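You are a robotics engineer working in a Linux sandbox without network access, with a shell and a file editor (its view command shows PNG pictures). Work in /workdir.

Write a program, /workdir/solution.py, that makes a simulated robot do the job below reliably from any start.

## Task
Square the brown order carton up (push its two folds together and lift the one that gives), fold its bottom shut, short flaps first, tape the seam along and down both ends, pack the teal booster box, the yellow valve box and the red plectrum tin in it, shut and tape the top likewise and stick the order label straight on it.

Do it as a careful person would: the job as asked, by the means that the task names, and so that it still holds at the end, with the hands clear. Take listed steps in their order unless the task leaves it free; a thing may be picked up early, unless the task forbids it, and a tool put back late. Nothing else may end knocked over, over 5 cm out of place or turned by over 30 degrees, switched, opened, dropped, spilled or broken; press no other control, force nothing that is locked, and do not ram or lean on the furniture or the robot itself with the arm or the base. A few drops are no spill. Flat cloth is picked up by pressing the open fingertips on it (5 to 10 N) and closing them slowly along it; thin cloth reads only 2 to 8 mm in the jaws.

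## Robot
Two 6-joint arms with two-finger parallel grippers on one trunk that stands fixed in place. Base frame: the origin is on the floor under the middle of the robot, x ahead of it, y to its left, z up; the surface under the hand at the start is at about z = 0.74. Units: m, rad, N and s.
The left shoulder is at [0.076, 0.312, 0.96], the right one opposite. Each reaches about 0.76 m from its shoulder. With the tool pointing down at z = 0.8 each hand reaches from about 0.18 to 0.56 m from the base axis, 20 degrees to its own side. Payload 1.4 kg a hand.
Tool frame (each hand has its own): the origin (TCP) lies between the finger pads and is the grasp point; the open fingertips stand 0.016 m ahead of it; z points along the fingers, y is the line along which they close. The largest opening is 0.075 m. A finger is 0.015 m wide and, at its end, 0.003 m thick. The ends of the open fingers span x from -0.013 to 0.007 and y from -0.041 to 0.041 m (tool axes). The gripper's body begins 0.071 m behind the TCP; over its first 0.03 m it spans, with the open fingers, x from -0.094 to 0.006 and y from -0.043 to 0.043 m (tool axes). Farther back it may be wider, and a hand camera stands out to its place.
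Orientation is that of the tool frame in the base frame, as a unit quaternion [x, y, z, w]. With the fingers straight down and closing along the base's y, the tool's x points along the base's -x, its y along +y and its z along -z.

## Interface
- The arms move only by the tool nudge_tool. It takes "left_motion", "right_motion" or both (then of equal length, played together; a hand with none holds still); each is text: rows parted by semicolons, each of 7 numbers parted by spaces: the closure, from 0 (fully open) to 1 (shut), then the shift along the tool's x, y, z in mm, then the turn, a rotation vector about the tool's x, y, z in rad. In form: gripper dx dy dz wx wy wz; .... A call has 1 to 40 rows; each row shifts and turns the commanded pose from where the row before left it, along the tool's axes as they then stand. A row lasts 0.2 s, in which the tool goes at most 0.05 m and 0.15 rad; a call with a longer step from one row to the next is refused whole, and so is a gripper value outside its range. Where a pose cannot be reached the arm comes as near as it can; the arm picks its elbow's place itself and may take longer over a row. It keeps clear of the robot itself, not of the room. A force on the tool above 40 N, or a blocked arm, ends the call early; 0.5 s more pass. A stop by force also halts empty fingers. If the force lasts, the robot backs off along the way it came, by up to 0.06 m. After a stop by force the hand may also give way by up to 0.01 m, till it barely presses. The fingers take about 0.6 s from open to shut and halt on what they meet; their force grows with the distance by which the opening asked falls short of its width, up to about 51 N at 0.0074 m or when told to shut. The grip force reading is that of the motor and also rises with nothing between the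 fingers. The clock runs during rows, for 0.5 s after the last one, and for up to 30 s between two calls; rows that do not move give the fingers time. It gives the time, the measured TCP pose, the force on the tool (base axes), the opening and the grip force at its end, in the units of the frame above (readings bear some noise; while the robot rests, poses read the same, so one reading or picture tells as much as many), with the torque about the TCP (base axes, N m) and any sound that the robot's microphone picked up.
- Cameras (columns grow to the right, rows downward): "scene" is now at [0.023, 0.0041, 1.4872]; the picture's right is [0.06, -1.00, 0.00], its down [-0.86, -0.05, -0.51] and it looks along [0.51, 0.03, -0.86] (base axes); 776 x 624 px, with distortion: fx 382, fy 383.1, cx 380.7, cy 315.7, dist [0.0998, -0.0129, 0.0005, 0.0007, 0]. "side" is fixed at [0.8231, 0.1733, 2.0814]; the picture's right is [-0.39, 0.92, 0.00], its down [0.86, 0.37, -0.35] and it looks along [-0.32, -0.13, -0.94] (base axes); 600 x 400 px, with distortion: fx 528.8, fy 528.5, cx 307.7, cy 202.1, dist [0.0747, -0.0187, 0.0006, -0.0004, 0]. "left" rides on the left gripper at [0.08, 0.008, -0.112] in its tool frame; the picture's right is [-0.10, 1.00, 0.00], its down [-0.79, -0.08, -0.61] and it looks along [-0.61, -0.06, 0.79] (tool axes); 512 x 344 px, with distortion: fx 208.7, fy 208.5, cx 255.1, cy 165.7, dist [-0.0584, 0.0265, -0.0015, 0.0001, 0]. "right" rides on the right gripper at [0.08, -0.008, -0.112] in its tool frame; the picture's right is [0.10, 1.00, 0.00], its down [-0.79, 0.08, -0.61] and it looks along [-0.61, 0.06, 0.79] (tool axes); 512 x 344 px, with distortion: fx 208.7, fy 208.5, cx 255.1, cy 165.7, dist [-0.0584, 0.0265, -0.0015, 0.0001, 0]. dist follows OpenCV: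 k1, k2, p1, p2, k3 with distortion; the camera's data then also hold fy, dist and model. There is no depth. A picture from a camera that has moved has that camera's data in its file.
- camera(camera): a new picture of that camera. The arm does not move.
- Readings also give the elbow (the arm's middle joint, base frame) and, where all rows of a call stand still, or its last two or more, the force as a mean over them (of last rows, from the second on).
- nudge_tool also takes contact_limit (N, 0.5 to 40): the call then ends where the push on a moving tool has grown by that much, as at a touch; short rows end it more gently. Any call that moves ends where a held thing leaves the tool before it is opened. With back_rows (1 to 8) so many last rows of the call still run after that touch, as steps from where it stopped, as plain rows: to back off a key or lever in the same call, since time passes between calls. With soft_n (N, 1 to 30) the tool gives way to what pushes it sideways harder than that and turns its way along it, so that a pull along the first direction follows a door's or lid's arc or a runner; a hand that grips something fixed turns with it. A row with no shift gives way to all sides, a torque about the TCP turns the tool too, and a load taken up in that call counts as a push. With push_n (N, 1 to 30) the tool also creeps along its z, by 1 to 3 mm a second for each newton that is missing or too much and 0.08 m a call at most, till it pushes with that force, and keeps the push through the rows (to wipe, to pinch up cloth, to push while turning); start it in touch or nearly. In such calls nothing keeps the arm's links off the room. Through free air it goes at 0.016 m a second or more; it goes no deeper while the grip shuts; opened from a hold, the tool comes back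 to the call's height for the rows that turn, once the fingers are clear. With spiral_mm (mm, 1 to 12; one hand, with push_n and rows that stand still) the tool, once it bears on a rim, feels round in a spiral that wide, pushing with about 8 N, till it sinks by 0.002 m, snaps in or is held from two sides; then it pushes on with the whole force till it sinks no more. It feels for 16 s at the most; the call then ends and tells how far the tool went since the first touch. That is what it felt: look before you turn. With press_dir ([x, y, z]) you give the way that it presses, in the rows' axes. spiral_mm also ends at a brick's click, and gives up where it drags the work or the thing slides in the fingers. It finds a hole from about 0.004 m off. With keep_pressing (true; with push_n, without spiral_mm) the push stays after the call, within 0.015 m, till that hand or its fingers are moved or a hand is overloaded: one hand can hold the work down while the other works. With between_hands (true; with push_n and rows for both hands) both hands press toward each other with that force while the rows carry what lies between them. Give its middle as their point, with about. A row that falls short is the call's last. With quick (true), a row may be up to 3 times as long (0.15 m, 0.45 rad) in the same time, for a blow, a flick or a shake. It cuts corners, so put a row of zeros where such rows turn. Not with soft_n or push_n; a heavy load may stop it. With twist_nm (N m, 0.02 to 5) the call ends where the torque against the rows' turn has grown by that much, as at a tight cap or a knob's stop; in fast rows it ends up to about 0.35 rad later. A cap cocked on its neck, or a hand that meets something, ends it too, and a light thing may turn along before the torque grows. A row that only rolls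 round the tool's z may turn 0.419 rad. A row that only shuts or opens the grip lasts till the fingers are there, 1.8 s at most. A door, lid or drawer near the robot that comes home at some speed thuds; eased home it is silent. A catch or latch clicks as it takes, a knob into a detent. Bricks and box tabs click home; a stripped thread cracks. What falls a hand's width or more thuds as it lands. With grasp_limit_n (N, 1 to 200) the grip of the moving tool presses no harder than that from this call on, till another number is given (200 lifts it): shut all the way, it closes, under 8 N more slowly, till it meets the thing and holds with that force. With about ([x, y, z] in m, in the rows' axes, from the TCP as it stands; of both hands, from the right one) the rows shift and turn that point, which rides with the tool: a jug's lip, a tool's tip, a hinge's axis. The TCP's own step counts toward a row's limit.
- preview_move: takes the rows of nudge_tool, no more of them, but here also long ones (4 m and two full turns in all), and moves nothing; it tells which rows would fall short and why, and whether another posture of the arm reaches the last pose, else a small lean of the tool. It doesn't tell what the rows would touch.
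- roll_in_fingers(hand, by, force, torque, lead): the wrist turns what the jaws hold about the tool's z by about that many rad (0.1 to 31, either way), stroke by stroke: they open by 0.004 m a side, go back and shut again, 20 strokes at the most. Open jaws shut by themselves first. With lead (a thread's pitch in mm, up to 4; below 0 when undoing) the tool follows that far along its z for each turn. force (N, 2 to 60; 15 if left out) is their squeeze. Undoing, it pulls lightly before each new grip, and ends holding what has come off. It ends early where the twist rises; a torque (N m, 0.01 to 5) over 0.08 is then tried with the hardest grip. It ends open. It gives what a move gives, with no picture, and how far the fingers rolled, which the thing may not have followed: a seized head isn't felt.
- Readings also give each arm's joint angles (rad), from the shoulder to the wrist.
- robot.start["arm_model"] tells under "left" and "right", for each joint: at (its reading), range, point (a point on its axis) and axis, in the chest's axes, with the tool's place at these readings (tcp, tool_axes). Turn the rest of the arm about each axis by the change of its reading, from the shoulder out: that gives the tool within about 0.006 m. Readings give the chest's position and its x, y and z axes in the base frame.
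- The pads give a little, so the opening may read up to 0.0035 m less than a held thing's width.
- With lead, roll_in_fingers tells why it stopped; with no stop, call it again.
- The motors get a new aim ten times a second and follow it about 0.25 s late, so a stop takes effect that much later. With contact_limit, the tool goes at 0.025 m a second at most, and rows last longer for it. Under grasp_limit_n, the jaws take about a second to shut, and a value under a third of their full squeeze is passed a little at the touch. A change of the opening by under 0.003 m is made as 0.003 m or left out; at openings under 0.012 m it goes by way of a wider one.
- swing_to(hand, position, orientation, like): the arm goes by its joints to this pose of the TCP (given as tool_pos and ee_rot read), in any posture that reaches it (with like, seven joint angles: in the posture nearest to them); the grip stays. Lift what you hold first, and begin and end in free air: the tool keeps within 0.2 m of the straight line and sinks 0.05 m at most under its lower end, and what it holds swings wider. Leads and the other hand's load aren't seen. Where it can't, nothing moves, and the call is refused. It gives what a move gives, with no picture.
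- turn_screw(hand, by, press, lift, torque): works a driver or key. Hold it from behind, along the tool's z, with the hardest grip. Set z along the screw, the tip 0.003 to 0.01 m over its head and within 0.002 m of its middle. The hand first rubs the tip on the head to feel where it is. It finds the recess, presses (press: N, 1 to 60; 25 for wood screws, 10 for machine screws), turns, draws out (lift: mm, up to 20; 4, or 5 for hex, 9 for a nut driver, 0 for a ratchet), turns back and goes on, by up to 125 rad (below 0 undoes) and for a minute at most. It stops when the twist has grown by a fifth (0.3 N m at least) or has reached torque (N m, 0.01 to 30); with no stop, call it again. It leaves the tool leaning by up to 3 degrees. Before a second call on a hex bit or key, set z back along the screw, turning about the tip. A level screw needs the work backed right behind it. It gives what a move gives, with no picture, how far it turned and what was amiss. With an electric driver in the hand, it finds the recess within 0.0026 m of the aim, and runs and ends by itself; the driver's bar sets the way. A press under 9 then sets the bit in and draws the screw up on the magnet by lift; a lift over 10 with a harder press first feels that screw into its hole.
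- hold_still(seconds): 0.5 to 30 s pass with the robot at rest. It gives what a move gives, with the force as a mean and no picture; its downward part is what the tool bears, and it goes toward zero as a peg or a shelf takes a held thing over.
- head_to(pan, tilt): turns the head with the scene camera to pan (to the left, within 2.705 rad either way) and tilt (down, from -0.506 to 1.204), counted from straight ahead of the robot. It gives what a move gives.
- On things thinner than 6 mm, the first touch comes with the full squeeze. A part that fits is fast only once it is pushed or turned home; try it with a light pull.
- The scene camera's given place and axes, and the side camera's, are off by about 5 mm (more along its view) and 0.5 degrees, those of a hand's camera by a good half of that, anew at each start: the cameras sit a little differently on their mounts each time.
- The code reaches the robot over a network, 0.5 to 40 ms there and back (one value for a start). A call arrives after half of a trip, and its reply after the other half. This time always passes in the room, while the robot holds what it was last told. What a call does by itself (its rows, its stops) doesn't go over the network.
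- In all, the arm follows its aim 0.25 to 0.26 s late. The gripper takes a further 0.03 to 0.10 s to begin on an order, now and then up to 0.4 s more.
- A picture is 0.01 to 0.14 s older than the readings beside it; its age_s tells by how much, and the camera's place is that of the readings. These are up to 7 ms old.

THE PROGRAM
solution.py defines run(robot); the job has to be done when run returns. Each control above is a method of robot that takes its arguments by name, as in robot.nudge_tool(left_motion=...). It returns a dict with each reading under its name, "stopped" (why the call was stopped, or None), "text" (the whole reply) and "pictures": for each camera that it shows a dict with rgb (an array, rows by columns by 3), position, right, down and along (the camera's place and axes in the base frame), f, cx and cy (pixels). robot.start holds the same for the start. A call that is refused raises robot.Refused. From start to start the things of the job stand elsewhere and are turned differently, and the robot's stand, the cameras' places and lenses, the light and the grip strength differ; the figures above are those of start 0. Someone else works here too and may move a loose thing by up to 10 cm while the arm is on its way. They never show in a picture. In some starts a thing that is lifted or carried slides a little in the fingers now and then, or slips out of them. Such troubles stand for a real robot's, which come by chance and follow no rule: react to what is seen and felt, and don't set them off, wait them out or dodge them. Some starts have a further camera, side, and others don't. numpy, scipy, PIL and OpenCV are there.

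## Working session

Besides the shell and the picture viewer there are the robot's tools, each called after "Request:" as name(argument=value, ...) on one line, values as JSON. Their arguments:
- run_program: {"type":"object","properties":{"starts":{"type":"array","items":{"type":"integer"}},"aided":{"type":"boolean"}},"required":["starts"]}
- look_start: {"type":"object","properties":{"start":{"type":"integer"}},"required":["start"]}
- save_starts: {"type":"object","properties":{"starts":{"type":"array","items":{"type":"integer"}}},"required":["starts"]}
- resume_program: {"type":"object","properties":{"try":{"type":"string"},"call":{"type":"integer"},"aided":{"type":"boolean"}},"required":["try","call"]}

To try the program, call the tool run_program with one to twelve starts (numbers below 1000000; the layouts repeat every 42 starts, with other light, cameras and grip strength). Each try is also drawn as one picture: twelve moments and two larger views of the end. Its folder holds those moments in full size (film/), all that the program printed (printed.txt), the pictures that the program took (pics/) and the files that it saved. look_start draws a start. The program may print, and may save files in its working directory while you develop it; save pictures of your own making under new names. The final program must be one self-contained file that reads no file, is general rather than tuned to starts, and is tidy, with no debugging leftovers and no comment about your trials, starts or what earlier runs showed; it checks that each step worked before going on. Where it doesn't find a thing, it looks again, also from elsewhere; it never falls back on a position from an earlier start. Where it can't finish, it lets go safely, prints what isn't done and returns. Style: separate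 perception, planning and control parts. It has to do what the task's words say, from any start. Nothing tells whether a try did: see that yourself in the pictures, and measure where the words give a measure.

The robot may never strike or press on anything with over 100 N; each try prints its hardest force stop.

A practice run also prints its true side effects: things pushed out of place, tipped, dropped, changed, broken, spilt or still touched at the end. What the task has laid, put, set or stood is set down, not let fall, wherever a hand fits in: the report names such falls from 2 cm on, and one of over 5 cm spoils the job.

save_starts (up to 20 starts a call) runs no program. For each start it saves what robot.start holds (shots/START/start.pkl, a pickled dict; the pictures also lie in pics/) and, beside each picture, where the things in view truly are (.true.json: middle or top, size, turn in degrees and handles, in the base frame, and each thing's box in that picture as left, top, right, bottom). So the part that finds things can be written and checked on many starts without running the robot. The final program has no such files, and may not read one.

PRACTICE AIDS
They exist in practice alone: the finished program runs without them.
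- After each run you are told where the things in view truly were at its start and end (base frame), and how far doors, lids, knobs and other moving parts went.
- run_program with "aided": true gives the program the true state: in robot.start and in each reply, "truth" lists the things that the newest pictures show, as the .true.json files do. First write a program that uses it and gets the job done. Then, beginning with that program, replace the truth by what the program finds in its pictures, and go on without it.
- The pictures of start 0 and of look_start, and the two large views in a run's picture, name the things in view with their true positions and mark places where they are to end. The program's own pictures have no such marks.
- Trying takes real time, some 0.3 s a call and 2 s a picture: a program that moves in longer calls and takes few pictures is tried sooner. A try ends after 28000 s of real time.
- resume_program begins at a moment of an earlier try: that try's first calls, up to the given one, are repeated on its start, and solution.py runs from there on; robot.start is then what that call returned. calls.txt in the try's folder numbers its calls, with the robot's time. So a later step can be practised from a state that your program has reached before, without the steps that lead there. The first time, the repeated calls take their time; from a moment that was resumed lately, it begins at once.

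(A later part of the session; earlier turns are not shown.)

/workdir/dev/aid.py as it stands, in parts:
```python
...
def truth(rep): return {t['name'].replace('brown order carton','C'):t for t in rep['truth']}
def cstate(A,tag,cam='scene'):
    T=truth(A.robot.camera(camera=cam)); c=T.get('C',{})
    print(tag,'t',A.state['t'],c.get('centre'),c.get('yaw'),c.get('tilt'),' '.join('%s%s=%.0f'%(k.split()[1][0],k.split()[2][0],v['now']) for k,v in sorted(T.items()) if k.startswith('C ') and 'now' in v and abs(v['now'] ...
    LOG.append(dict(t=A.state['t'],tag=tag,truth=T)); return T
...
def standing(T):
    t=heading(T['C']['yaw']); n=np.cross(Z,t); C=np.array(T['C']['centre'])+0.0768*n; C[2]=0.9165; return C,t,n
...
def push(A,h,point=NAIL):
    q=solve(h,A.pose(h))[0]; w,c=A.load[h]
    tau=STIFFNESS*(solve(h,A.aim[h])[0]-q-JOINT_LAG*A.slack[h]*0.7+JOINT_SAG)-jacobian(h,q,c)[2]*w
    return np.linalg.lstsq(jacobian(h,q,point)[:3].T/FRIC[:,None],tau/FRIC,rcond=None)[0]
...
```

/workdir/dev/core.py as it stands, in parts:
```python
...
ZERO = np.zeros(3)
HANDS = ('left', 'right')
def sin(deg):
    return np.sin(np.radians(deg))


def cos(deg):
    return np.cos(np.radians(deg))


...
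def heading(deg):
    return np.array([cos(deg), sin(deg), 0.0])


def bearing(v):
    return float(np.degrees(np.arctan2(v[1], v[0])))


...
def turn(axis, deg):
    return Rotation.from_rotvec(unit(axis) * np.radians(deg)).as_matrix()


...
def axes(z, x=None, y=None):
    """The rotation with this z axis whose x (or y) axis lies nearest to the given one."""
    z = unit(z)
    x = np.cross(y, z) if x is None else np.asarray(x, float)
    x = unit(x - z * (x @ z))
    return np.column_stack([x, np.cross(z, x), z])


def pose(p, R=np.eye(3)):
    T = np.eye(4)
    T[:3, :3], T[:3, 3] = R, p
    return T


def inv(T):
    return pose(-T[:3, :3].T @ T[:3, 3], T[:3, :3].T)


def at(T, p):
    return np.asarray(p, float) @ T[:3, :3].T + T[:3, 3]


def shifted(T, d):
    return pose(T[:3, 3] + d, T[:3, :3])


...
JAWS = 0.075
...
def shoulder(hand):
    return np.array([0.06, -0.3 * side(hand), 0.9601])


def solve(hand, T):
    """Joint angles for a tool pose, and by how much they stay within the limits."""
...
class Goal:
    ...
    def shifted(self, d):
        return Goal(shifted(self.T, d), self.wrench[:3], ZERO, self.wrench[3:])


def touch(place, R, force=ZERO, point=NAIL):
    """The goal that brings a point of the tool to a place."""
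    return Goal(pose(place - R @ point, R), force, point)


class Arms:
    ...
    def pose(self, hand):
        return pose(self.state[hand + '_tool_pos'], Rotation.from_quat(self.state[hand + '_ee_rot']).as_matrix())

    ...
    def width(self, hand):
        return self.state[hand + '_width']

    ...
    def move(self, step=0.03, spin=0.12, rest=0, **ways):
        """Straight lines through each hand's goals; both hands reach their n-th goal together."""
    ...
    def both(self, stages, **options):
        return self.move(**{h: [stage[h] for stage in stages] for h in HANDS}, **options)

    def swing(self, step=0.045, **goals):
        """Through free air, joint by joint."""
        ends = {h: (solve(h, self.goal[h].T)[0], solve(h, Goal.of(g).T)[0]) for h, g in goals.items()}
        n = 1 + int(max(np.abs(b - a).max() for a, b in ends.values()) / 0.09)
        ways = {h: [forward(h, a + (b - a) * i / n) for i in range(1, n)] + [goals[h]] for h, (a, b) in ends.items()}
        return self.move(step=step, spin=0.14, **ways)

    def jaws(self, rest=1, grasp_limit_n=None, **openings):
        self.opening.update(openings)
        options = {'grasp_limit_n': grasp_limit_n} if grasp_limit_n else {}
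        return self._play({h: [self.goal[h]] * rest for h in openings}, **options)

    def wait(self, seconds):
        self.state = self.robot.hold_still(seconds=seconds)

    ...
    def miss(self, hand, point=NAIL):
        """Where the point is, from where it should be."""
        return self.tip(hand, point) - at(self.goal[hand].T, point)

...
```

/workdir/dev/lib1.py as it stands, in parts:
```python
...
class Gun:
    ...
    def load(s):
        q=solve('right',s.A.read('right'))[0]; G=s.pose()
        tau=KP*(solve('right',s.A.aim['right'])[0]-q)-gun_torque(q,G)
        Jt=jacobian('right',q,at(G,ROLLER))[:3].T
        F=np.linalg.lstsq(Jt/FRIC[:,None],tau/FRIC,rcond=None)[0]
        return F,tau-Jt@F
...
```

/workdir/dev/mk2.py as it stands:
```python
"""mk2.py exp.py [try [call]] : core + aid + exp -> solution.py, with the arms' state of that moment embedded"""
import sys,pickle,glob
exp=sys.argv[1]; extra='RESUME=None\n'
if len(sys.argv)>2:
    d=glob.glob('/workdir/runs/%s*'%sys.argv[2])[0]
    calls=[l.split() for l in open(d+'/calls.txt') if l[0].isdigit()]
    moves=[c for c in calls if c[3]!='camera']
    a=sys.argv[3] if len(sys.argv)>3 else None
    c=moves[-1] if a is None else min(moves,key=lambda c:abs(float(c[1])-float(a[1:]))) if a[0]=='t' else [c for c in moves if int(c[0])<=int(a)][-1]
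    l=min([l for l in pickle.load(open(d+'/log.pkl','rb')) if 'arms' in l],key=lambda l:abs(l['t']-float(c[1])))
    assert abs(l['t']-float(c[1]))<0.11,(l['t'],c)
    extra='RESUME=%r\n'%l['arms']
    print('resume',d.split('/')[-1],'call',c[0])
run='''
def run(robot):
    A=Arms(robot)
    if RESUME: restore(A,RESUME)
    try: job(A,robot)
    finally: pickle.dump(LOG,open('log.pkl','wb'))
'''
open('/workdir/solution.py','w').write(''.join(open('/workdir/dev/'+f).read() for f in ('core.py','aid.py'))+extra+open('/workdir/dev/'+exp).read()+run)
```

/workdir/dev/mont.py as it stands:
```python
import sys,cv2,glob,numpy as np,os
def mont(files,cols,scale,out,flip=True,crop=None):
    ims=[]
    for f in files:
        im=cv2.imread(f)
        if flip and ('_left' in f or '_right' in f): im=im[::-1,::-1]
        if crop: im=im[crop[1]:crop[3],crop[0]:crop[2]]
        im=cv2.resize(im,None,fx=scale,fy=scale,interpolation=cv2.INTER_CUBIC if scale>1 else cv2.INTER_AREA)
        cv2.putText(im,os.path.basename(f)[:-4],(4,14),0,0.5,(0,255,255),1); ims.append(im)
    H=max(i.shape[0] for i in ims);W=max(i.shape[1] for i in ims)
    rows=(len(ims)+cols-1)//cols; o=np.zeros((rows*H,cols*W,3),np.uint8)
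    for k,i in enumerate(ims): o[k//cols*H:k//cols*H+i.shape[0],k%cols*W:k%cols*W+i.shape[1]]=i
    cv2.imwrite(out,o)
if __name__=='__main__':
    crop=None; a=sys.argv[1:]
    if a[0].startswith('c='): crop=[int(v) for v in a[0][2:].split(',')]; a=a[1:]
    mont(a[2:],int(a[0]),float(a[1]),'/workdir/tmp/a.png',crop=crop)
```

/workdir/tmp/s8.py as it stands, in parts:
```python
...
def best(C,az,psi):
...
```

```bash
cd /workdir; cat tmp/body.py; cat > tmp/s13.py <<'E'
import sys; sys.path.insert(0,'/workdir/dev')
from core import *
np.set_printoptions(precision=2,suppress=True,linewidth=200)
for C in (np.array([.43,-.03,0]),np.array([.37,-.03,0]),np.array([.47,0,0])):
  for az in (150,165,180):
    Tv=heading(az); N=np.cross(Z,Tv)
    for h,e in (('left',1),('right',-1)):
        m=e*N; res=[]
        for f in range(-20,36,3):
          for p in range(0,36,3):
            z=cos(p)*turn(Z,e*f)@m-sin(p)*Z; tilt=np.degrees(np.arccos(z@m))
            for xs,x in (('back',Tv),('fwd',-Tv),('down',-Z)):
                R=axes(z,x=x)
                mg=min(solve(h,touch(C+s*Tv+zz*Z-.08*m,R).T)[1] for s,zz in ([(-.025,.818)] if az<170 else [(-.025,.818),(-.03,.93),(.05,.84)]))
                if mg>.1: res.append((round(tilt),f,p,xs,round(mg,2)))
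        print(C[:2],az,h,sorted(res)[:4])
E
python3 tmp/s13.py
```

```text
exec(open('/workdir/dev/core.py').read()+open('/workdir/dev/aid.py').read())
HAND_BALLS=np.array([[-.07,.022,-.085,.026],[-.07,-.022,-.085,.026],[-.02,.022,-.085,.026],[-.02,-.022,-.085,.026],[-.028,0,-.04,.026],[-.008,0,-.005,.012],[-.044,0,-.125,.033],[.08,0,-.112,.02],[.035,0,-.125,.012]])
def balls(h,T):
    q,m=solve(h,T); T,P,Ax=chain(h,q); S,E,F,Wr=P[1:5]; d=unit(F-E); crank=E+turn(Ax[2],-76)@d*.06
    pts=[(S,.05),(S+(E-S)/3,.042),(S+(E-S)*2/3,.042),(E,.05),(crank,.05)]+[(crank+(F-crank)*f,.038) for f in(.25,.5,.75,1)]+[(Wr,.036),(Wr-side(h)*Ax[4]*.05,.038)]
    return np.vstack([[np.append(p,r) for p,r in pts],np.column_stack([at(T,HAND_BALLS[:,:3]),HAND_BALLS[:,3]])]),m
GUN_BALLS=np.array([[x,0,0,.016] for x in(-.05,-.02,.02,.06)]+[[.1295+.026*cos(a),.026+.026*sin(a),0,.031] for a in (0,90,180,270)]+[[.15,-.02,0,.029],[.19,-.02,0,.029]]+[[.2355,-.0335,z,.014] for z in(-.016,.016)])
def gballs(G): return np.column_stack([at(G,GUN_BALLS[:,:3]),GUN_BALLS[:,3]])
def gap(a,b): return (np.linalg.norm(a[:,None,:3]-b[None,:,:3],axis=2)-a[:,None,3]-b[None,:,3]).min()
def fixed(b):
    post=(np.hypot(b[:,0]+.03,b[:,1])-.02-b[:,3]).min(); b=b[2:]
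    plate=(np.hypot(np.maximum(b[:,0]-.165,0),np.maximum(b[:,2]-.86,0))-b[:,3]).min()
    return min(post,plate,(b[:,2]-.74-b[:,3]).min())
[ 0.43 -0.03] 150 left [(18, 13, 12, 'down', np.float64(0.11)), (18, 16, 9, 'down', np.float64(0.12)), (20, 13, 15, 'down', np.float64(0.17)), (20, 16, 12, 'down', np.float64(0.18))]
[ 0.43 -0.03] 150 right [(10, -5, 9, 'back', np.float64(0.13)), (12, -8, 9, 'back', np.float64(0.22)), (12, -8, 9, 'down', np.float64(0.17)), (12, -2, 12, 'back', np.float64(0.2))]
[ 0.43 -0.03] 165 left [(9, 1, 9, 'down', np.float64(0.13)), (10, 4, 9, 'back', np.float64(0.12)), (10, 4, 9, 'down', np.float64(0.12)), (11, 7, 9, 'back', np.float64(0.13))]
[ 0.43 -0.03] 165 right [(4, -2, 3, 'back', np.float64(0.16)), (6, -5, 3, 'back', np.float64(0.15)), (6, -5, 3, 'down', np.float64(0.17)), (6, -2, 6, 'back', np.float64(0.22))]
[ 0.43 -0.03] 180 left [(3, 1, 3, 'back', np.float64(0.14)), (3, 1, 3, 'down', np.float64(0.16)), (4, -2, 3, 'down', np.float64(0.11)), (5, 4, 3, 'back', np.float64(0.11))]
[ 0.43 -0.03] 180 right [(7, 4, 6, 'down', np.float64(0.11)), (8, 7, 3, 'back', np.float64(0.11)), (8, 7, 3, 'down', np.float64(0.13)), (9, -2, 9, 'back', np.float64(0.12))]
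[ 0.37 -0.03] 150 left [(16, 10, 12, 'back', np.float64(0.1)), (16, 13, 9, 'back', np.float64(0.13)), (16, 13, 9, 'down', np.float64(0.13)), (18, 10, 15, 'back', np.float64(0.16))]
[ 0.37 -0.03] 150 right [(14, -8, 12, 'back', np.float64(0.16)), (15, -2, 15, 'back', np.float64(0.11)), (16, -11, 12, 'back', np.float64(0.28)), (16, -11, 12, 'down', np.float64(0.21))]
[ 0.37 -0.03] 165 left [(9, -2, 9, 'back', np.float64(0.14)), (9, 1, 9, 'back', np.float64(0.13)), (9, 1, 9, 'down', np.float64(0.12)), (10, 4, 9, 'back', np.float64(0.12))]
[ 0.37 -0.03] 165 right [(6, -2, 6, 'back', np.float64(0.22)), (6, -2, 6, 'down', np.float64(0.13)), (8, -5, 6, 'back', np.float64(0.17)), (8, -5, 6, 'down', np.float64(0.21))]
[ 0.37 -0.03] 180 left [(6, -2, 6, 'back', np.float64(0.14)), (6, -2, 6, 'down', np.float64(0.17)), (6, 1, 6, 'back', np.float64(0.19)), (6, 1, 6, 'down', np.float64(0.17))]
[ 0.37 -0.03] 180 right [(7, 4, 6, 'back', np.float64(0.1)), (7, 4, 6, 'down', np.float64(0.12)), (9, -2, 9, 'back', np.float64(0.12)), (9, -2, 9, 'down', np.float64(0.12))]
[0.47 0.  ] 150 left [(24, 22, 9, 'down', np.float64(0.12)), (25, 22, 12, 'down', np.float64(0.17)), (26, 19, 18, 'down', np.float64(0.13)), (26, 22, 15, 'down', np.float64(0.23))]
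[0.47 0.  ] 150 right [(9, -2, 9, 'back', np.float64(0.16)), (9, -2, 9, 'down', np.float64(0.15)), (9, 1, 9, 'back', np.float64(0.1)), (10, -8, 6, 'back', np.float64(0.14))]
[0.47 0.  ] 165 left [(11, 7, 9, 'down', np.float64(0.12)), (13, 4, 12, 'down', np.float64(0.15)), (13, 10, 9, 'back', np.float64(0.12)), (13, 10, 9, 'down', np.float64(0.13))]
[0.47 0.  ] 165 right [(3, 1, 3, 'back', np.float64(0.18)), (3, 1, 3, 'down', np.float64(0.12)), (4, -2, 3, 'back', np.float64(0.24)), (4, -2, 3, 'down', np.float64(0.18))]
[0.47 0.  ] 180 left [(5, 4, 3, 'back', np.float64(0.12)), (5, 4, 3, 'down', np.float64(0.14)), (6, 1, 6, 'back', np.float64(0.11)), (6, 1, 6, 'down', np.float64(0.12))]
[0.47 0.  ] 180 right [(5, 4, 3, 'back', np.float64(0.12)), (5, 4, 3, 'down', np.float64(0.14)), (6, 1, 6, 'back', np.float64(0.11)), (6, 1, 6, 'down', np.float64(0.12))]
```

```bash
cd /workdir; cat > dev/e35.py <<'E'
def job(A,robot):
    def state(tag):
        T=cstate(A,tag); c=lambda k: np.array(T[k]['centre']) if k in T else None
        for w in ('front','back'):
            a,b=c('C' if w=='front' else 'C back wall'),c('C %s top flap'%w)
            if a is not None and b is not None: d=b-a; print('    theta %.0f'%(np.degrees(np.arctan2(-d@Tv,-d[2]))%360),a,'F',[push(A,h).round(1) for h in HANDS]); break
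        return T
    T=truth(robot.camera(camera='scene'))
    C,t,n=standing(T); C[2]=0; Tv=-t; N=np.cross(Z,Tv)
    way=[(-.025,.822),(-.01,.87),(-.01,.90),(-.02,.93)]; down=[(-.02,.912),(.01,.895),(.035,.87),(.055,.845)]
    Rs={}
    for h,e in (('left',1),('right',-1)):
        m=e*N; best=[]
        for f in range(-15,31,3):
            for p in range(9,25,3):
                z=cos(p)*turn(Z,e*f)@m-sin(p)*Z; R=axes(z,x=Tv-.4*Z)
                qs=[solve(h,touch(C+s*Tv+zz*Z-.08*m,R).T) for s,zz in way+down]
                mg=min(q[1] for q in qs); best.append((np.degrees(np.arccos(z@m))+150*max(0,.2-mg),f,p,mg,qs[0][0],R))
        b=min(best,key=lambda b:b[0]); Rs[h]=b[-1]; print(h,b[:5])
    def clasp(s,z,F=0,gap=0):
        return {h:touch(C+z*Z+s*Tv-(.0795+gap)*e*N,Rs[h],F*e*N+.45*Z*(F>0)) for h,e in (('left',1),('right',-1))}
    A.move(**{h:A.goal[h].shifted(.03*e*n) for h,e in (('left',1),('right',-1))})
    A.swing(**clasp(-.025,.85,gap=.035)); A.move(**clasp(*way[0],gap=.015)); state('ready')
    A.both([clasp(*way[0],4.5)],step=.008,rest=1); state('clasp')
    for s,z in way[1:]:
        A.both([clasp(s,z,4.5)],step=.008,rest=1); T=state('%.2f'%z)
    A.wait(1.5); state('hang')
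    for s,z in down:
        A.both([clasp(s,z,4.5)],step=.008,rest=1); T=state('%.2f'%z)
    A.both([clasp(*down[-1],0,.025)],step=.012); state('free'); robot.camera(camera='side')
E
python3 dev/mk2.py e35.py 051 217
```

```text
resume 051_start8 call 217
```

Request:
resume_program(try="051_start8", call=217, aided=true)

```text
start 8: the program ran to its end; ended at 294 s after 26 calls; force stops 0; side effects: none; picture: runs/058_start8/film.png
truly, at the start (base frame, m): brown order carton middle [0.465, 0.09, 0.742], turned -90.0 degrees; teal booster box middle [0.403, 0.35, 0.765], turned -90.0 degrees; brown order carton inside top [0.42, 0.09, 0.818], turned -90.0 degrees; yellow valve box middle [0.486, 0.35, 0.764], turned -90.0 degrees; red plectrum tin middle [0.568, 0.35, 0.755], turned -90.0 degrees; order label middle [0.669, -0.15, 0.815], turned -90.0 degrees; brown order carton back bottom flap middle [0.376, -0.06, 0.751], turned to 0.0 degrees (shut 90.0, open 0.0); brown order carton front bottom flap middle [0.376, 0.09, 0.742], turned to 0.0 degrees (shut 90.0, open 0.0); brown order carton left bottom flap middle [0.38, 0.125, 0.748], turned to 0.0 degrees (shut 90.0, open 0.0); brown order carton back wall middle [0.465, -0.06, 0.751], turned to 178.0 degrees (shut 90.0, open 0.0); order tray middle [0.485, 0.35, 0.746], turned -90.0 degrees; brown order carton left wall middle [0.465, 0.125, 0.748], turned to 2.0 degrees (shut 90.0, open 0.0); brown order carton back top flap middle [0.554, -0.06, 0.751], turned to 0.0 degrees (shut 90.0, open 0.0); brown order carton left top flap middle [0.55, 0.125, 0.748], turned to 0.0 degrees (shut 90.0, open 0.0); brown order carton front top flap middle [0.554, 0.09, 0.742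], turned to 0.0 degrees (shut 90.0, open 0.0); red tape gun middle [0.496, -0.3, 0.769], turned 0.0 degrees
truly, at the end (base frame, m): brown order carton middle [0.386, -0.087, 0.792], turned 161.0 degrees; teal booster box middle [0.403, 0.35, 0.765], turned -90.0 degrees; brown order carton inside top [0.411, -0.014, 0.748], turned 161.0 degrees; yellow valve box middle [0.486, 0.35, 0.764], turned -90.0 degrees; red plectrum tin middle [0.568, 0.35, 0.755], turned -90.0 degrees; order label middle [0.669, -0.15, 0.815], turned -90.0 degrees; brown order carton back top flap middle [0.429, 0.06, 0.881], turned to 1.5 degrees (shut 90.0, open 0.0); brown order carton front top flap middle [0.388, -0.082, 0.881], turned to 7.5 degrees (shut 90.0, open 0.0); brown order carton back wall middle [0.429, 0.06, 0.792], turned to 92.6 degrees (shut 90.0, open 0.0); brown order carton front bottom flap middle [0.398, -0.051, 0.742], turned to 90.2 degrees (shut 90.0, open 0.0); brown order carton right top flap middle [0.302, 0.022, 0.877], turned to 0.0 degrees (shut 90.0, open 0.0); brown order carton back bottom flap middle [0.417, 0.024, 0.742], turned to 90.4 degrees (shut 90.0, open 0.0); brown order carton right wall middle [0.302, 0.022, 0.792], turned to 87.4 degrees (shut 90.0, open 0.0); brown order carton left top flap middle [0.513, -0.049, 0.877], turned to 1.1 degrees (shut 90.0, open 0.0); brown order carton left wall middle [0.514, -0.049, 0.792], turned to 87.4 degrees (shut 90.0, open 0.0); brown order carton left bottom flap middle [0.477, -0.038, 0.746], turned to 90.6 degrees (shut 90.0, open 0.0)
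truly, parts that move: brown order carton back bottom flap turns from 90 (shut) to 0 (open) degrees: 0 at the start, 0 to 90.5 on the way, 90.4 at the end; brown order carton front bottom flap turns from 90 (shut) to 0 (open) degrees: 0 at the start, 0 to 90.3 on the way, 90.2 at the end; brown order carton left bottom flap turns from 90 (shut) to 0 (open) degrees: 0 at the start, 0 to 93 on the way, 90.6 at the end; brown order carton back wall turns from 90 (shut) to 0 (open) degrees: 178 at the start, 92.6 to 178 on the way, 92.6 at the end; brown order carton left wall turns from 90 (shut) to 0 (open) degrees: 2 at the start, 2 to 87.4 on the way, 87.4 at the end; brown order carton back top flap turns from 90 (shut) to 0 (open) degrees: 0 at the start, 0 to 1.9 on the way, 1.5 at the end; brown order carton left top flap turns from 90 (shut) to 0 (open) degrees: 0 at the start, 0 to 1.1 on the way, 1.1 at the end; brown order carton front top flap turns from 90 (shut) to 0 (open) degrees: 0 at the start, 0 to 7.6 on the way, 7.5 at the end
left (np.float64(25.03645055081082), 18, 15, np.float64(0.18822686445311024), array([ 0.213,  1.202,  0.997,  0.8  ,  0.265, -0.308]))
right (np.float64(14.960288543709854), -9, 12, np.float64(0.2615311879549225), array([ 0.03 ,  0.751,  2.335, -0.974,  0.415,  0.72 ]))
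ready t 277.4 [0.397, -0.097, 0.866] -28.0 90 bb=90 fb=90 ft=8 lb=93 rb=99 miss [-11   1 -13] [-1  1  0]
    theta 360 [ 0.397 -0.097  0.866] F [array([ 1.8, -0.6,  0.8]), array([0.9, 0.5, 0.5])]
clasp t 278.5 [0.4, -0.099, 0.866] -27.0 90 bb=90 fb=90 ft=8 lb=93 rb=99 miss [-7  1 -5] [ 6 -2  6]
    theta 360 [ 0.4   -0.099  0.866] F [array([-0.9, -4.8,  0.6]), array([ 1.9,  5.8, -1.2])]
0.87 t 280.7 [0.375, -0.091, 0.892] -27.0 83 bb=90 fb=90 ft=8 lb=93 rb=99 miss [-5  1 -4] [ 6 -3 -1]
    theta 19 [ 0.375 -0.091  0.892] F [array([-0.8, -4.3,  0.8]), array([ 0.6,  4.4, -0.7])]
0.90 t 282.3 [0.37, -0.088, 0.902] -32.0 79 bb=90 fb=90 ft=8 lb=93 rb=99 miss [-1  0  1] [ 6 -2  0]
    theta 43 [ 0.37  -0.088  0.902] F [array([-0.8, -4.5,  0.5]), array([ 0.7,  4.3, -0.3])]
0.93 t 283.9 [0.447, -0.122, 0.882] 161.0 95 bb=90 fb=90 ft=8 lb=91 lw=87 miss [-3  0 -1] [3 0 0]
    theta 175 [ 0.447 -0.122  0.882] F [array([-1.7, -4.2,  0.2]), array([0.5, 2.3, 0.4])]
hang t 285.9 [0.442, -0.12, 0.879] 161.0 95 bb=90 fb=90 ft=8 lb=91 lw=87 miss [-4 -1  0] [3 0 0]
    theta 169 [ 0.442 -0.12   0.879] F [array([-0.8, -4.6,  0.2]), array([0.9, 2.6, 0.8])]
0.91 t 287.3 [0.426, -0.113, 0.858] 162.0 92 bb=90 fb=90 ft=8 lb=91 lw=87 miss [-3 -2  7] [2 0 1]
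    theta 149 [ 0.426 -0.113  0.858] F [array([-1.2, -4.3, -0.1]), array([0.6, 2.7, 0. ])]
0.90 t 289.1 [0.405, -0.105, 0.842] 161.0 95 bb=90 fb=90 ft=8 lb=91 lw=87 miss [-2 -2  0] [ 1 -1  1]
    theta 158 [ 0.405 -0.105  0.842] F [array([-1. , -3.4,  0.3]), array([2.2, 5.2, 0.3])]
0.87 t 290.9 [0.398, -0.098, 0.82] 161.0 95 bb=90 fb=90 ft=8 lb=91 lw=87 miss [-3 -2 -2] [ 2 -2  0]
    theta 174 [ 0.398 -0.098  0.82 ] F [array([-0.5, -3.6,  0.5]), array([1.8, 5.1, 0.3])]
0.84 t 292.6 [0.388, -0.089, 0.797] 162.0 92 bb=90 fb=90 ft=8 lb=91 lw=87 miss [-4 -3  6] [ 3 -3 -1]
    theta 181 [ 0.388 -0.089  0.797] F [array([-0.9, -3.9, -1.1]), array([1.9, 5.9, 0. ])]
free t 293.8 [0.386, -0.087, 0.792] 161.0 90 bb=90 fb=90 ft=8 lb=91 lw=87 miss [4 1 5] [-2  0 -2]
    theta 180 [ 0.386 -0.087  0.792] F [array([-0.9, -0.4, -0.9]), array([-1. , -1.8, -0.3])]
```

```bash
cd /workdir; ls runs/058_start8/pics runs/058_start8/film; tail -3 runs/058_start8/calls.txt
```

```text
runs/058_start8/film:
00_271s.png
01_273s.png
02_277s.png
03_281s.png
04_282s.png
05_284s.png
06_286s.png
07_287s.png
08_289s.png
09_293s.png
10_294s.png
11_294s.png

runs/058_start8/pics:
264_scene.json
264_scene.png
268_scene.json
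268_scene.png
270_scene.json
270_scene.png
272_scene.json
272_scene.png
274_scene.json
274_scene.png
276_scene.json
276_scene.png
278_scene.json
278_scene.png
280_scene.json
280_scene.png
282_scene.json
282_scene.png
284_scene.json
284_scene.png
286_scene.json
286_scene.png
288_scene.json
288_scene.png
289_side.json
289_side.png
241 293.8 s nudge_tool
242 293.8 s camera
243 293.8 s camera
```

View /workdir/runs/058_start8/film.png

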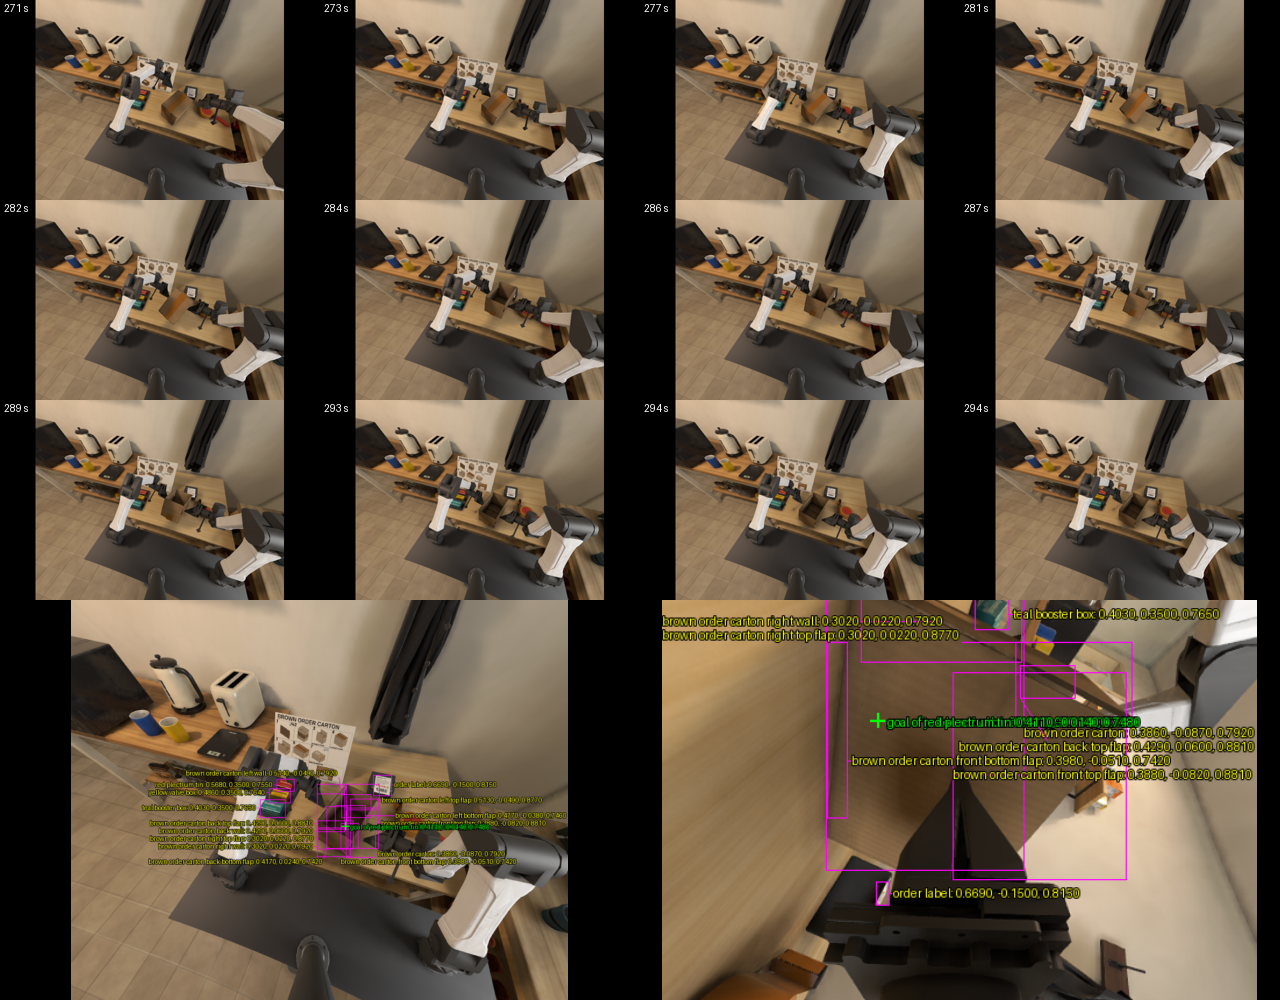

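```bash
cd /workdir; python3 - <<'E'
import json,pickle
d=json.load(open('shots/8/pics/000_scene.true.json'))
for t in d['things']:
    if 'flap' not in t['name'] and 'wall' not in t['name']: print(t)
l=[x for x in pickle.load(open('runs/058_start8/log.pkl','rb')) if 'truth' in x][-1]['truth']
print(l.get('C inside'))
E
python3 dev/mont.py 1 1.5 runs/058_start8/pics/289_side.png
```

```text
{'name': 'brown order carton', 'centre': [0.465, 0.09, 0.742], 'size': [0.22, 0.101, 0.004], 'yaw': -90.0, 'tilt': 0, 'foot_top_z': [0.74, 0.743]}
{'name': 'teal booster box', 'centre': [0.403, 0.35, 0.765], 'size': [0.105, 0.055, 0.042], 'yaw': -90.0, 'tilt': 0, 'foot_top_z': [0.744, 0.786], 'box': [295, 313, 334, 339]}
{'name': 'brown order carton inside', 'top': [0.42, 0.09, 0.818], 'size': [0.208, 0.138], 'yaw': -90.0}
{'name': 'yellow valve box', 'centre': [0.486, 0.35, 0.764], 'size': [0.1, 0.04, 0.04], 'yaw': -90.0, 'tilt': 0, 'foot_top_z': [0.744, 0.784], 'box': [316, 299, 342, 316]}
{'name': 'red plectrum tin', 'centre': [0.568, 0.35, 0.755], 'size': [0.085, 0.052, 0.022], 'yaw': -90.0, 'tilt': 0, 'foot_top_z': [0.744, 0.766], 'box': [325, 279, 348, 298]}
{'name': 'order label', 'centre': [0.669, -0.15, 0.815], 'size': [0.076, 0.114, 0.0], 'yaw': -90.0, 'tilt': 0, 'foot_top_z': [0.814, 0.816]}
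{'name': 'order tray', 'centre': [0.485, 0.35, 0.746], 'size': [0.15, 0.26, 0.012], 'yaw': -90.0, 'tilt': 0, 'foot_top_z': [0.74, 0.752], 'box': [289, 275, 359, 346]}
{'name': 'red tape gun', 'centre': [0.496, -0.3, 0.769], 'size': [0.307, 0.125, 0.058], 'yaw': 0.0, 'tilt': 0, 'foot_top_z': [0.74, 0.798], 'handles': [[0.402, -0.317, 0.769]], 'box': [504, 336, 546, 409]}
{'name': 'brown order carton inside', 'top': [0.411, -0.014, 0.748], 'size': [0.208, 0.138], 'yaw': 161.0}
```

View /workdir/tmp/a.png

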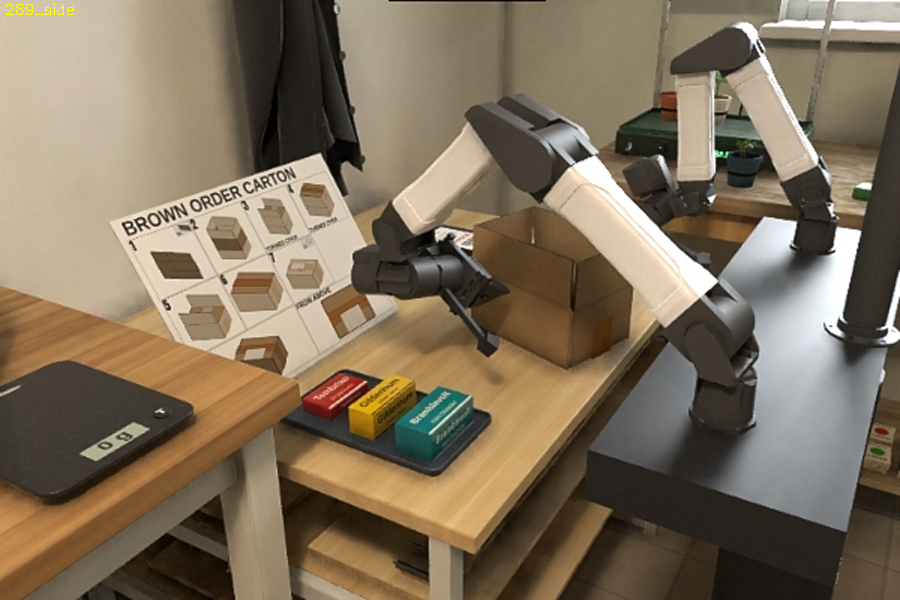

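```bash
cd /workdir
cat > tmp/s14.py <<'E'
import sys; sys.path.insert(0,'/workdir/dev')
from core import *
print('max pitch, margin .06'); print('   r ',*['%5.2f'%z for z in (.77,.79,.82,.85,.88,.92,.96,1.0)])
for r in np.arange(.2,.64,.04):
    row=[]
    for z in (.77,.79,.82,.85,.88,.92,.96,1.0):
        ok=[p for p in range(0,130) if solve('left',pose([.06+r,.3,z],axes(cos(p)*X-sin(p)*Z,y=Y)))[1]>.06]
        row.append('%3d-%-3d'%(min(ok),max(ok)) if ok else '   -   ')
    print('%.2f'%r,*row)
E
python3 tmp/s14.py; python3 - <<'E'
import json,glob
import numpy as np
print('start  carton  tray  label gun')
for i in range(42):
    T={}
    for f in glob.glob('/workdir/shots/%d/pics/*.true.json'%i):
        T.update({t['name']:t for t in json.load(open(f))['things']})
    g=lambda k:'(%.2f %5.2f %4d)'%(*T[k]['centre'][:2],T[k]['yaw']) if k in T else ' '*17
    print('%2d'%i,g('brown order carton'),g('order tray'),g('order label'),g('red tape gun'),g('kitchen scale'))
E
```

```text
max pitch, margin .06
   r   0.77  0.79  0.82  0.85  0.88  0.92  0.96  1.00
0.20  59-129  57-129  52-129  46-129  37-129  25-121  21-108  15-95 
0.24  50-129  49-129  45-129  40-129  34-124  25-115  14-105   4-95 
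0.28  39-129  39-129  37-127  33-123  29-118  21-110  13-102   4-93 
0.32  30-124  27-123  25-120  24-116  21-112  15-105   8-98    0-90 
0.36  26-117  23-115  19-113  15-109  11-106   4-100   0-94    0-87 
0.40  22-109  20-108  16-106  13-103   9-99    3-94    0-89    0-82 
0.44  18-99   16-98   13-97   10-95    6-93    1-88    0-83    0-77 
0.48  14-89   12-88    9-87    6-85    3-83    0-79    0-75    0-69 
0.52   9-79    8-79    6-77    3-76    0-74    0-70    0-66    0-61 
0.56   5-70    3-69    1-68    0-67    0-65    0-61    0-57    0-53 
0.60   0-61    0-60    0-59    0-57    0-56    0-53    0-49    0-45 
start  carton  tray  label gun
 0 (0.44 -0.04  -98)                   (0.62 -0.19  -95)                   (0.58  0.60  -90)
 1 (0.42 -0.08  -69)                   (0.69 -0.25  -67)                                    
 2 (0.43  0.06  -86) (0.37  0.31   81) (0.62 -0.15  -88) (0.45 -0.30    0)                  
 3 (0.39  0.06  -97) (0.35  0.34  -21) (0.62 -0.11 -111) (0.45 -0.30    0)                  
 4 (0.44 -0.12 -111)                   (0.68 -0.32  -55)                   (0.63  0.50  -90)
 5 (0.48  0.04 -120)                   (0.65 -0.18  -87)                   (0.63  0.65  -90)
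 6 (0.42  0.01  -96) (0.43  0.25  -90) (0.66 -0.18 -101) (0.46 -0.38   -1)                  
 7 (0.36  0.03 -100) (0.43  0.25  -90) (0.62 -0.19  -72)                                    
 8 (0.47  0.09  -90) (0.48  0.35  -90) (0.67 -0.15  -90) (0.50 -0.30    0)                  
 9 (0.45  0.03 -108)                   (0.69 -0.15  -88) (0.50 -0.34    1)                  
10 (0.47 -0.12  -85)                   (0.73 -0.31  -68) (0.56 -0.48   -1)                  
11 (0.33 -0.04  -95)                   (0.53 -0.24 -105)                   (0.53  0.60  -90)
12 (0.49  0.12  -92)                   (0.69 -0.12  -71)                                    
13 (0.50  0.02  -85) (0.47  0.27   77) (0.72 -0.20  -90)                                    
14 (0.49  0.04 -100) (0.47  0.26  -89) (0.73 -0.14  -94)                                    
15 (0.48  0.02  -90) (0.45  0.25 -100) (0.68 -0.13 -115) (0.50 -0.32    0)                  
16 (0.52 -0.00 -115) (0.54  0.27   75) (0.75 -0.20  -94)                                    
17 (0.38  0.09  -98) (0.33  0.31  -94) (0.60 -0.18  -65)                                    
18 (0.43 -0.03  -90) (0.51  0.20  100) (0.69 -0.18 -105) (0.51 -0.37   -4)                  
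19 (0.41 -0.03  -86)                   (0.62 -0.21 -105)                                    
20 (0.36  0.00  -89)                   (0.64 -0.26  -94)                   (0.58  0.60  -90)
21 (0.39  0.05 -110) (0.40  0.31   95) (0.60 -0.09 -109) (0.45 -0.30    0)                  
22 (0.40  0.01  -83) (0.41  0.29   69) (0.61 -0.23  -82)                                    
23 (0.48 -0.05  -90) (0.42  0.27  103) (0.66 -0.22  -92) (0.50 -0.38   -2)                  
24 (0.44 -0.03  -96) (0.42  0.24 -122) (0.67 -0.23  -91)                                    
25 (0.43 -0.05  -86) (0.38  0.25  -91) (0.62 -0.22 -104)                                    
26 (0.38  0.04  -97) (0.41  0.31  -69) (0.61 -0.18  -78) (0.45 -0.35    0)                  
27 (0.42 -0.04  -91) (0.47  0.23 -113) (0.69 -0.26  -80)                                    
28 (0.45  0.03  -93) (0.41  0.29    0) (0.63 -0.19  -79)                                    
29 (0.41 -0.01  -82) (0.43  0.30  -90) (0.66 -0.21  -79)                                    
30 (0.48  0.03  -93)                   (0.68 -0.19  -80)                                    
31 (0.52  0.04  -90)                   (0.72 -0.20  -90)                                    
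32 (0.48  0.05  -93) (0.48  0.35  -90) (0.68 -0.16  -78) (0.49 -0.31    0)                  
33 (0.42 -0.01  -67) (0.43  0.26  -91) (0.71 -0.22 -103) (0.50 -0.37    0)                  
34 (0.49 -0.00  -93) (0.44  0.28  115) (0.69 -0.14  -76)                                    
35 (0.47  0.09 -105) (0.43  0.33  -83) (0.70 -0.15  -73)                                    
36 (0.47  0.04  -90) (0.48  0.30  -90) (0.67 -0.20  -90)                                    
37 (0.49  0.04 -106) (0.48  0.30  -90) (0.65 -0.16  -95) (0.50 -0.33   -2) (0.63  0.65  -90)
38 (0.43  0.06 -110) (0.48  0.35  -90) (0.71 -0.13  -86)                                    
39 (0.44 -0.00 -105) (0.37  0.28   67) (0.65 -0.17 -117)                                    
40 (0.44  0.03  -82)                   (0.69 -0.17  -80)                                    
41 (0.53  0.09  -96) (0.54  0.35  -61) (0.76 -0.12 -105)                                    
```

```bash
cd /workdir; cat >> dev/aid.py <<'E'
def upright(T):
    c=T['C inside']; t=heading(c['yaw']); t=t*np.sign(t@X+.3*(t@-Y)); return np.array([*c['top'][:2],0.]),t,np.cross(Z,t)
E
cat > dev/e36.py <<'E'
def job(A,robot):
    A.move(**{h:A.goal[h].shifted(.05*e*Y) for h,e in (('left',1),('right',-1))})
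    A.swing(right=pose([.3,-.3,.98],axes([.5,0,-.86],x=-X)),left=pose([.35,.33,.98],axes([.4,0,-.9],x=-X)))
    T0=truth(robot.camera(camera='scene')); T0.update(truth(robot.camera(camera='left')))
    h='left'
    def attitude(t,tilt,lean): 
        return turn(t,lean)@axes(sin(tilt)*t-cos(tilt)*Z,x=-t)
    for name,end,row,tilt0 in (('red plectrum tin',1,-1,25),('teal booster box',-1,1,0),('yellow valve box',-1,-1,0)):
        T=truth(robot.camera(camera='scene')); C,t,n=upright(T); it=T0[name]; l,w,ht=it['size']; print(name,C,bearing(t))
        off=0 if end>0 else l/2-.015; depth=min(.022,ht-.005)-.016; lean=12*row
        lat=row*(.075-w/2-.016)
        def spot(tilt): return .11-l/2-.003 if end>0 else -.087+.08*cos(tilt)+.112*sin(tilt)
        tilt=next(a for a in range(tilt0,45) if solve(h,pose(C+spot(a)*t+lat*n+.80*Z,attitude(t,a,lean)))[1]>.06)
        c=np.array(it['centre']); best=[]
        for u in (heading(it['yaw']),-heading(it['yaw'])):
            for dt in range(-30,31,3):
                for ln in range(-21,22,3):
                    G=pose(c+off*u+(ht/2-depth)*Z,attitude(u,tilt+dt,ln)); m=min(solve(h,G)[1],solve(h,shifted(G,.06*Z))[1])
                    best.append((abs(dt)+abs(ln)*1.5+500*max(0,.1-m),dt,ln,u,G))
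        _,dt,ln,u,G=min(best,key=lambda b:b[0]); print(' tilt',tilt,'pick',dt,ln,bearing(u))
        A.opening[h]=min(JAWS,w+.025)
        A.swing(left=shifted(G,.09*Z)); A.move(left=G,step=.02,rest=1); print(' miss',A.miss(h))
        A.jaws(left=0,rest=2); print(' width',A.width(h))
        held=inv(pose(G[:3,3],attitude(u,tilt+dt,0)))@pose(c,axes(Z,x=u))
        A.load[h]=(1,held[:3,3]); A.move(left=shifted(G,.07*Z),step=.015,rest=1); print(' F',push(A,h))
        corners=at(held,np.array([[a*l,b*w,d*ht] for a in (-.5,.5) for b in (-.5,.5) for d in (-.5,.5)]))
        def over(s,y,z,tl,ln):
            for a in range(tl,60):
                R=attitude(t,a,ln); P=pose(C+s*t+y*n+(z-(corners@R.T)[:,2].min())*Z,R)
                if solve(h,P)[1]>.05: return P
        s=spot(tilt); s0=min(s,.035)
        way=[over(s0,0,.945,tilt,0),over(s0,0,.88,tilt,0),over(s0,lat*.3,.83,tilt,lean*.3),over(s,lat,.78,tilt,lean),over(s,lat,.749,tilt,lean)]
        top=shifted(G,(way[0][2,3]-G[2,3])*Z); top[:3,:3]=turn(np.cross(Z,G[:3,3]-shoulder(h)),-15)@top[:3,:3]
        A.move(left=top); A.swing(left=way[0]); A.move(left=way[1:3],step=.02); A.move(left=way[3:],step=.01,rest=1); print(' miss',A.miss(h),push(A,h))
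        T=truth(robot.camera(camera='scene')); print(' carton',upright(T)[0],bearing(upright(T)[1]))
        A.load[h]=(0,ZERO); A.jaws(left=A.width(h)+.012,rest=2)
        A.move(left=way[-2::-1],step=.02); T=truth(robot.camera(camera='left')); T.update(truth(robot.camera(camera='scene')))
        C,t,n=upright(T)
        for k in T:
            if k.endswith(('box','tin')) and abs(T[k]['centre'][1])<.2: d=np.array(T[k]['centre'])-C; print('   ',k,round(d@t,3),round(d@n,3),d[2],T[k]['yaw']-bearing(t),T[k]['tilt'])
        A.swing(left=pose([.35,.33,.98],axes([.4,0,-.9],x=-X)))
    cstate(A,'end')
E
python3 dev/mk2.py e36.py 058
```

```text
resume 058_start8 call 241
```

Request:
resume_program(try="058_start8", call=241, aided=true)

```text
start 8: the program ran to its end; ended at 381 s after 50 calls; force stops 0; side effects: none; picture: runs/059_start8/film.png
truly, at the start (base frame, m): brown order carton middle [0.465, 0.09, 0.742], turned -90.0 degrees; teal booster box middle [0.403, 0.35, 0.765], turned -90.0 degrees; brown order carton inside top [0.42, 0.09, 0.818], turned -90.0 degrees; yellow valve box middle [0.486, 0.35, 0.764], turned -90.0 degrees; red plectrum tin middle [0.568, 0.35, 0.755], turned -90.0 degrees; order label middle [0.669, -0.15, 0.815], turned -90.0 degrees; brown order carton back bottom flap middle [0.376, -0.06, 0.751], turned to 0.0 degrees (shut 90.0, open 0.0); brown order carton front bottom flap middle [0.376, 0.09, 0.742], turned to 0.0 degrees (shut 90.0, open 0.0); brown order carton left bottom flap middle [0.38, 0.125, 0.748], turned to 0.0 degrees (shut 90.0, open 0.0); brown order carton back wall middle [0.465, -0.06, 0.751], turned to 178.0 degrees (shut 90.0, open 0.0); order tray middle [0.485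, 0.35, 0.746], turned -90.0 degrees; brown order carton left wall middle [0.465, 0.125, 0.748], turned to 2.0 degrees (shut 90.0, open 0.0); brown order carton back top flap middle [0.554, -0.06, 0.751], turned to 0.0 degrees (shut 90.0, open 0.0); brown order carton left top flap middle [0.55, 0.125, 0.748], turned to 0.0 degrees (shut 90.0, open 0.0); brown order carton front top flap middle [0.554, 0.09, 0.742], turned to 0.0 degrees (shut 90.0, open 0.0); red tape gun middle [0.496, -0.3, 0.769], turned 0.0 degrees
truly, at the end (base frame, m): brown order carton middle [0.388, -0.098, 0.792], turned 160.0 degrees; teal booster box middle [0.388, 0.016, 0.768], turned -20.0 degrees; brown order carton inside top [0.413, -0.025, 0.748], turned 160.0 degrees; yellow valve box middle [0.36, -0.049, 0.777], turned -16.0 degrees; red plectrum tin middle [0.441, -0.071, 0.759], turned 159.0 degrees; order label middle [0.669, -0.15, 0.815], turned -90.0 degrees; brown order carton front top flap middle [0.389, -0.095, 0.881], turned to 4.9 degrees (shut 90.0, open 0.0); order tray middle [0.485, 0.35, 0.746], turned -90.0 degrees; red tape gun middle [0.496, -0.338, 0.769], turned 58.0 degrees; brown order carton back top flap middle [0.433, 0.049, 0.881], turned to 0.4 degrees (shut 90.0, open 0.0); brown order carton right top flap middle [0.304, 0.013, 0.877], turned to -1.4 degrees (shut 90.0, open 0.0); cress seedling middle [0.25, -0.62, 0.913], turned 80.0 degrees; brown order carton left top flap middle [0.517, -0.062, 0.877], turned to -1.4 degrees (shut 90.0, open 0.0); brown order carton back wall middle [0.433, 0.049, 0.792], turned to 92.6 degrees (shut 90.0, open 0.0); brown order carton front bottom flap middle [0.4, -0.062, 0.742], turned to 90.2 degrees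 (shut 90.0, open 0.0); brown order carton right wall middle [0.305, 0.013, 0.792], turned to 87.4 degrees (shut 90.0, open 0.0)
truly, parts that move: brown order carton back bottom flap turns from 90 (shut) to 0 (open) degrees: 0 at the start, 0 to 90.5 on the way, 90.2 at the end; brown order carton front bottom flap turns from 90 (shut) to 0 (open) degrees: 0 at the start, 0 to 90.3 on the way, 90.2 at the end; brown order carton left bottom flap turns from 90 (shut) to 0 (open) degrees: 0 at the start, 0 to 93 on the way, 89.9 at the end; brown order carton back wall turns from 90 (shut) to 0 (open) degrees: 178 at the start, 92.6 to 178 on the way, 92.6 at the end; brown order carton left wall turns from 90 (shut) to 0 (open) degrees: 2 at the start, 2 to 87.4 on the way, 87.4 at the end; brown order carton back top flap turns from 90 (shut) to 0 (open) degrees: 0 at the start, 0 to 1.9 on the way, 0.4 at the end; brown order carton left top flap turns from 90 (shut) to 0 (open) degrees: 0 at the start, -1.5 to 1.1 on the way, -1.4 at the end; brown order carton front top flap turns from 90 (shut) to 0 (open) degrees: 0 at the start, 0 to 7.6 on the way, 4.9 at the end
red plectrum tin [ 0.411 -0.014  0.   ] -18.999999999999996
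 tilt 25 pick 0 0 90.00000000000001
 miss [0.003 0.003 0.004]
 width 0.0519
 F [-0.077 -0.497  1.875]
 miss [ 0.002 -0.003  0.009] [ 1.243 -1.259 -3.608]
 carton [ 0.425 -0.022  0.   ] -20.00000000000001
    red plectrum tin 0.043 -0.033 0.758 180.0 0
teal booster box [ 0.414 -0.022  0.   ] -20.00000000000001
 tilt 1 pick 0 0 -90.0
 miss [-0.001  0.001  0.002]
 width 0.0552
 F [-0.107 -0.641  1.942]
 miss [ 0.001 -0.002  0.007] [-0.428  0.669 -2.955]
 carton [ 0.414 -0.022  0.   ] -20.00000000000001
    teal booster box -0.038 0.031 0.768 1.0658141036401503e-14 4
    red plectrum tin 0.043 -0.033 0.758 180.0 0
yellow valve box [ 0.415 -0.021  0.   ] -20.00000000000001
 tilt 0 pick 0 0 -90.0
 miss [-0.     0.002  0.001]
 width 0.0387
 F [-0.367 -0.726  1.839]
 miss [ 0.    -0.001  0.021] [ 0.219 -1.695 -7.088]
 carton [ 0.415 -0.021  0.   ] -20.00000000000001
    teal booster box -0.038 0.03 0.768 1.0658141036401503e-14 4
    yellow valve box -0.042 -0.041 0.777 4.000000000000011 12
    red plectrum tin 0.042 -0.034 0.759 179.0 6
end t 381.4 [0.388, -0.098, 0.792] 160.0 90 fb=90 ft=5 miss [-4 -1  3] [1 1 6]
```

```bash
cd /workdir; cat > dev/e37.py <<'E'
def job(A,robot):
    T=truth(robot.camera(camera='scene'))
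    A.move(**{h:A.goal[h].shifted(.05*e*Y) for h,e in (('left',1),('right',-1))})
    A.swing(right=pose([.4,-.3,1.0],axes([.7,0,-.7],x=-X)),left=pose([.35,.33,.98],axes([.4,0,-.9],x=-X)))
    P=np.array([.612,-.15,.815])
    for a,p,d,roll in ((0,25,.06,0),(60,15,.06,0),(75,10,.05,90)):
        z=cos(p)*heading(a)-sin(p)*Z
        G=pose(P-d*z+.035*Z,turn(z,roll)@axes(z,x=-Z)); print(solve('right',G))
        A.swing(right=G); A.move(right=G,rest=1); T=truth(robot.camera(camera='right'))
    print({k:v for k,v in T.items() if 'label' in k})
E
python3 dev/mk2.py e37.py 051 217
```

```text
resume 051_start8 call 217
```

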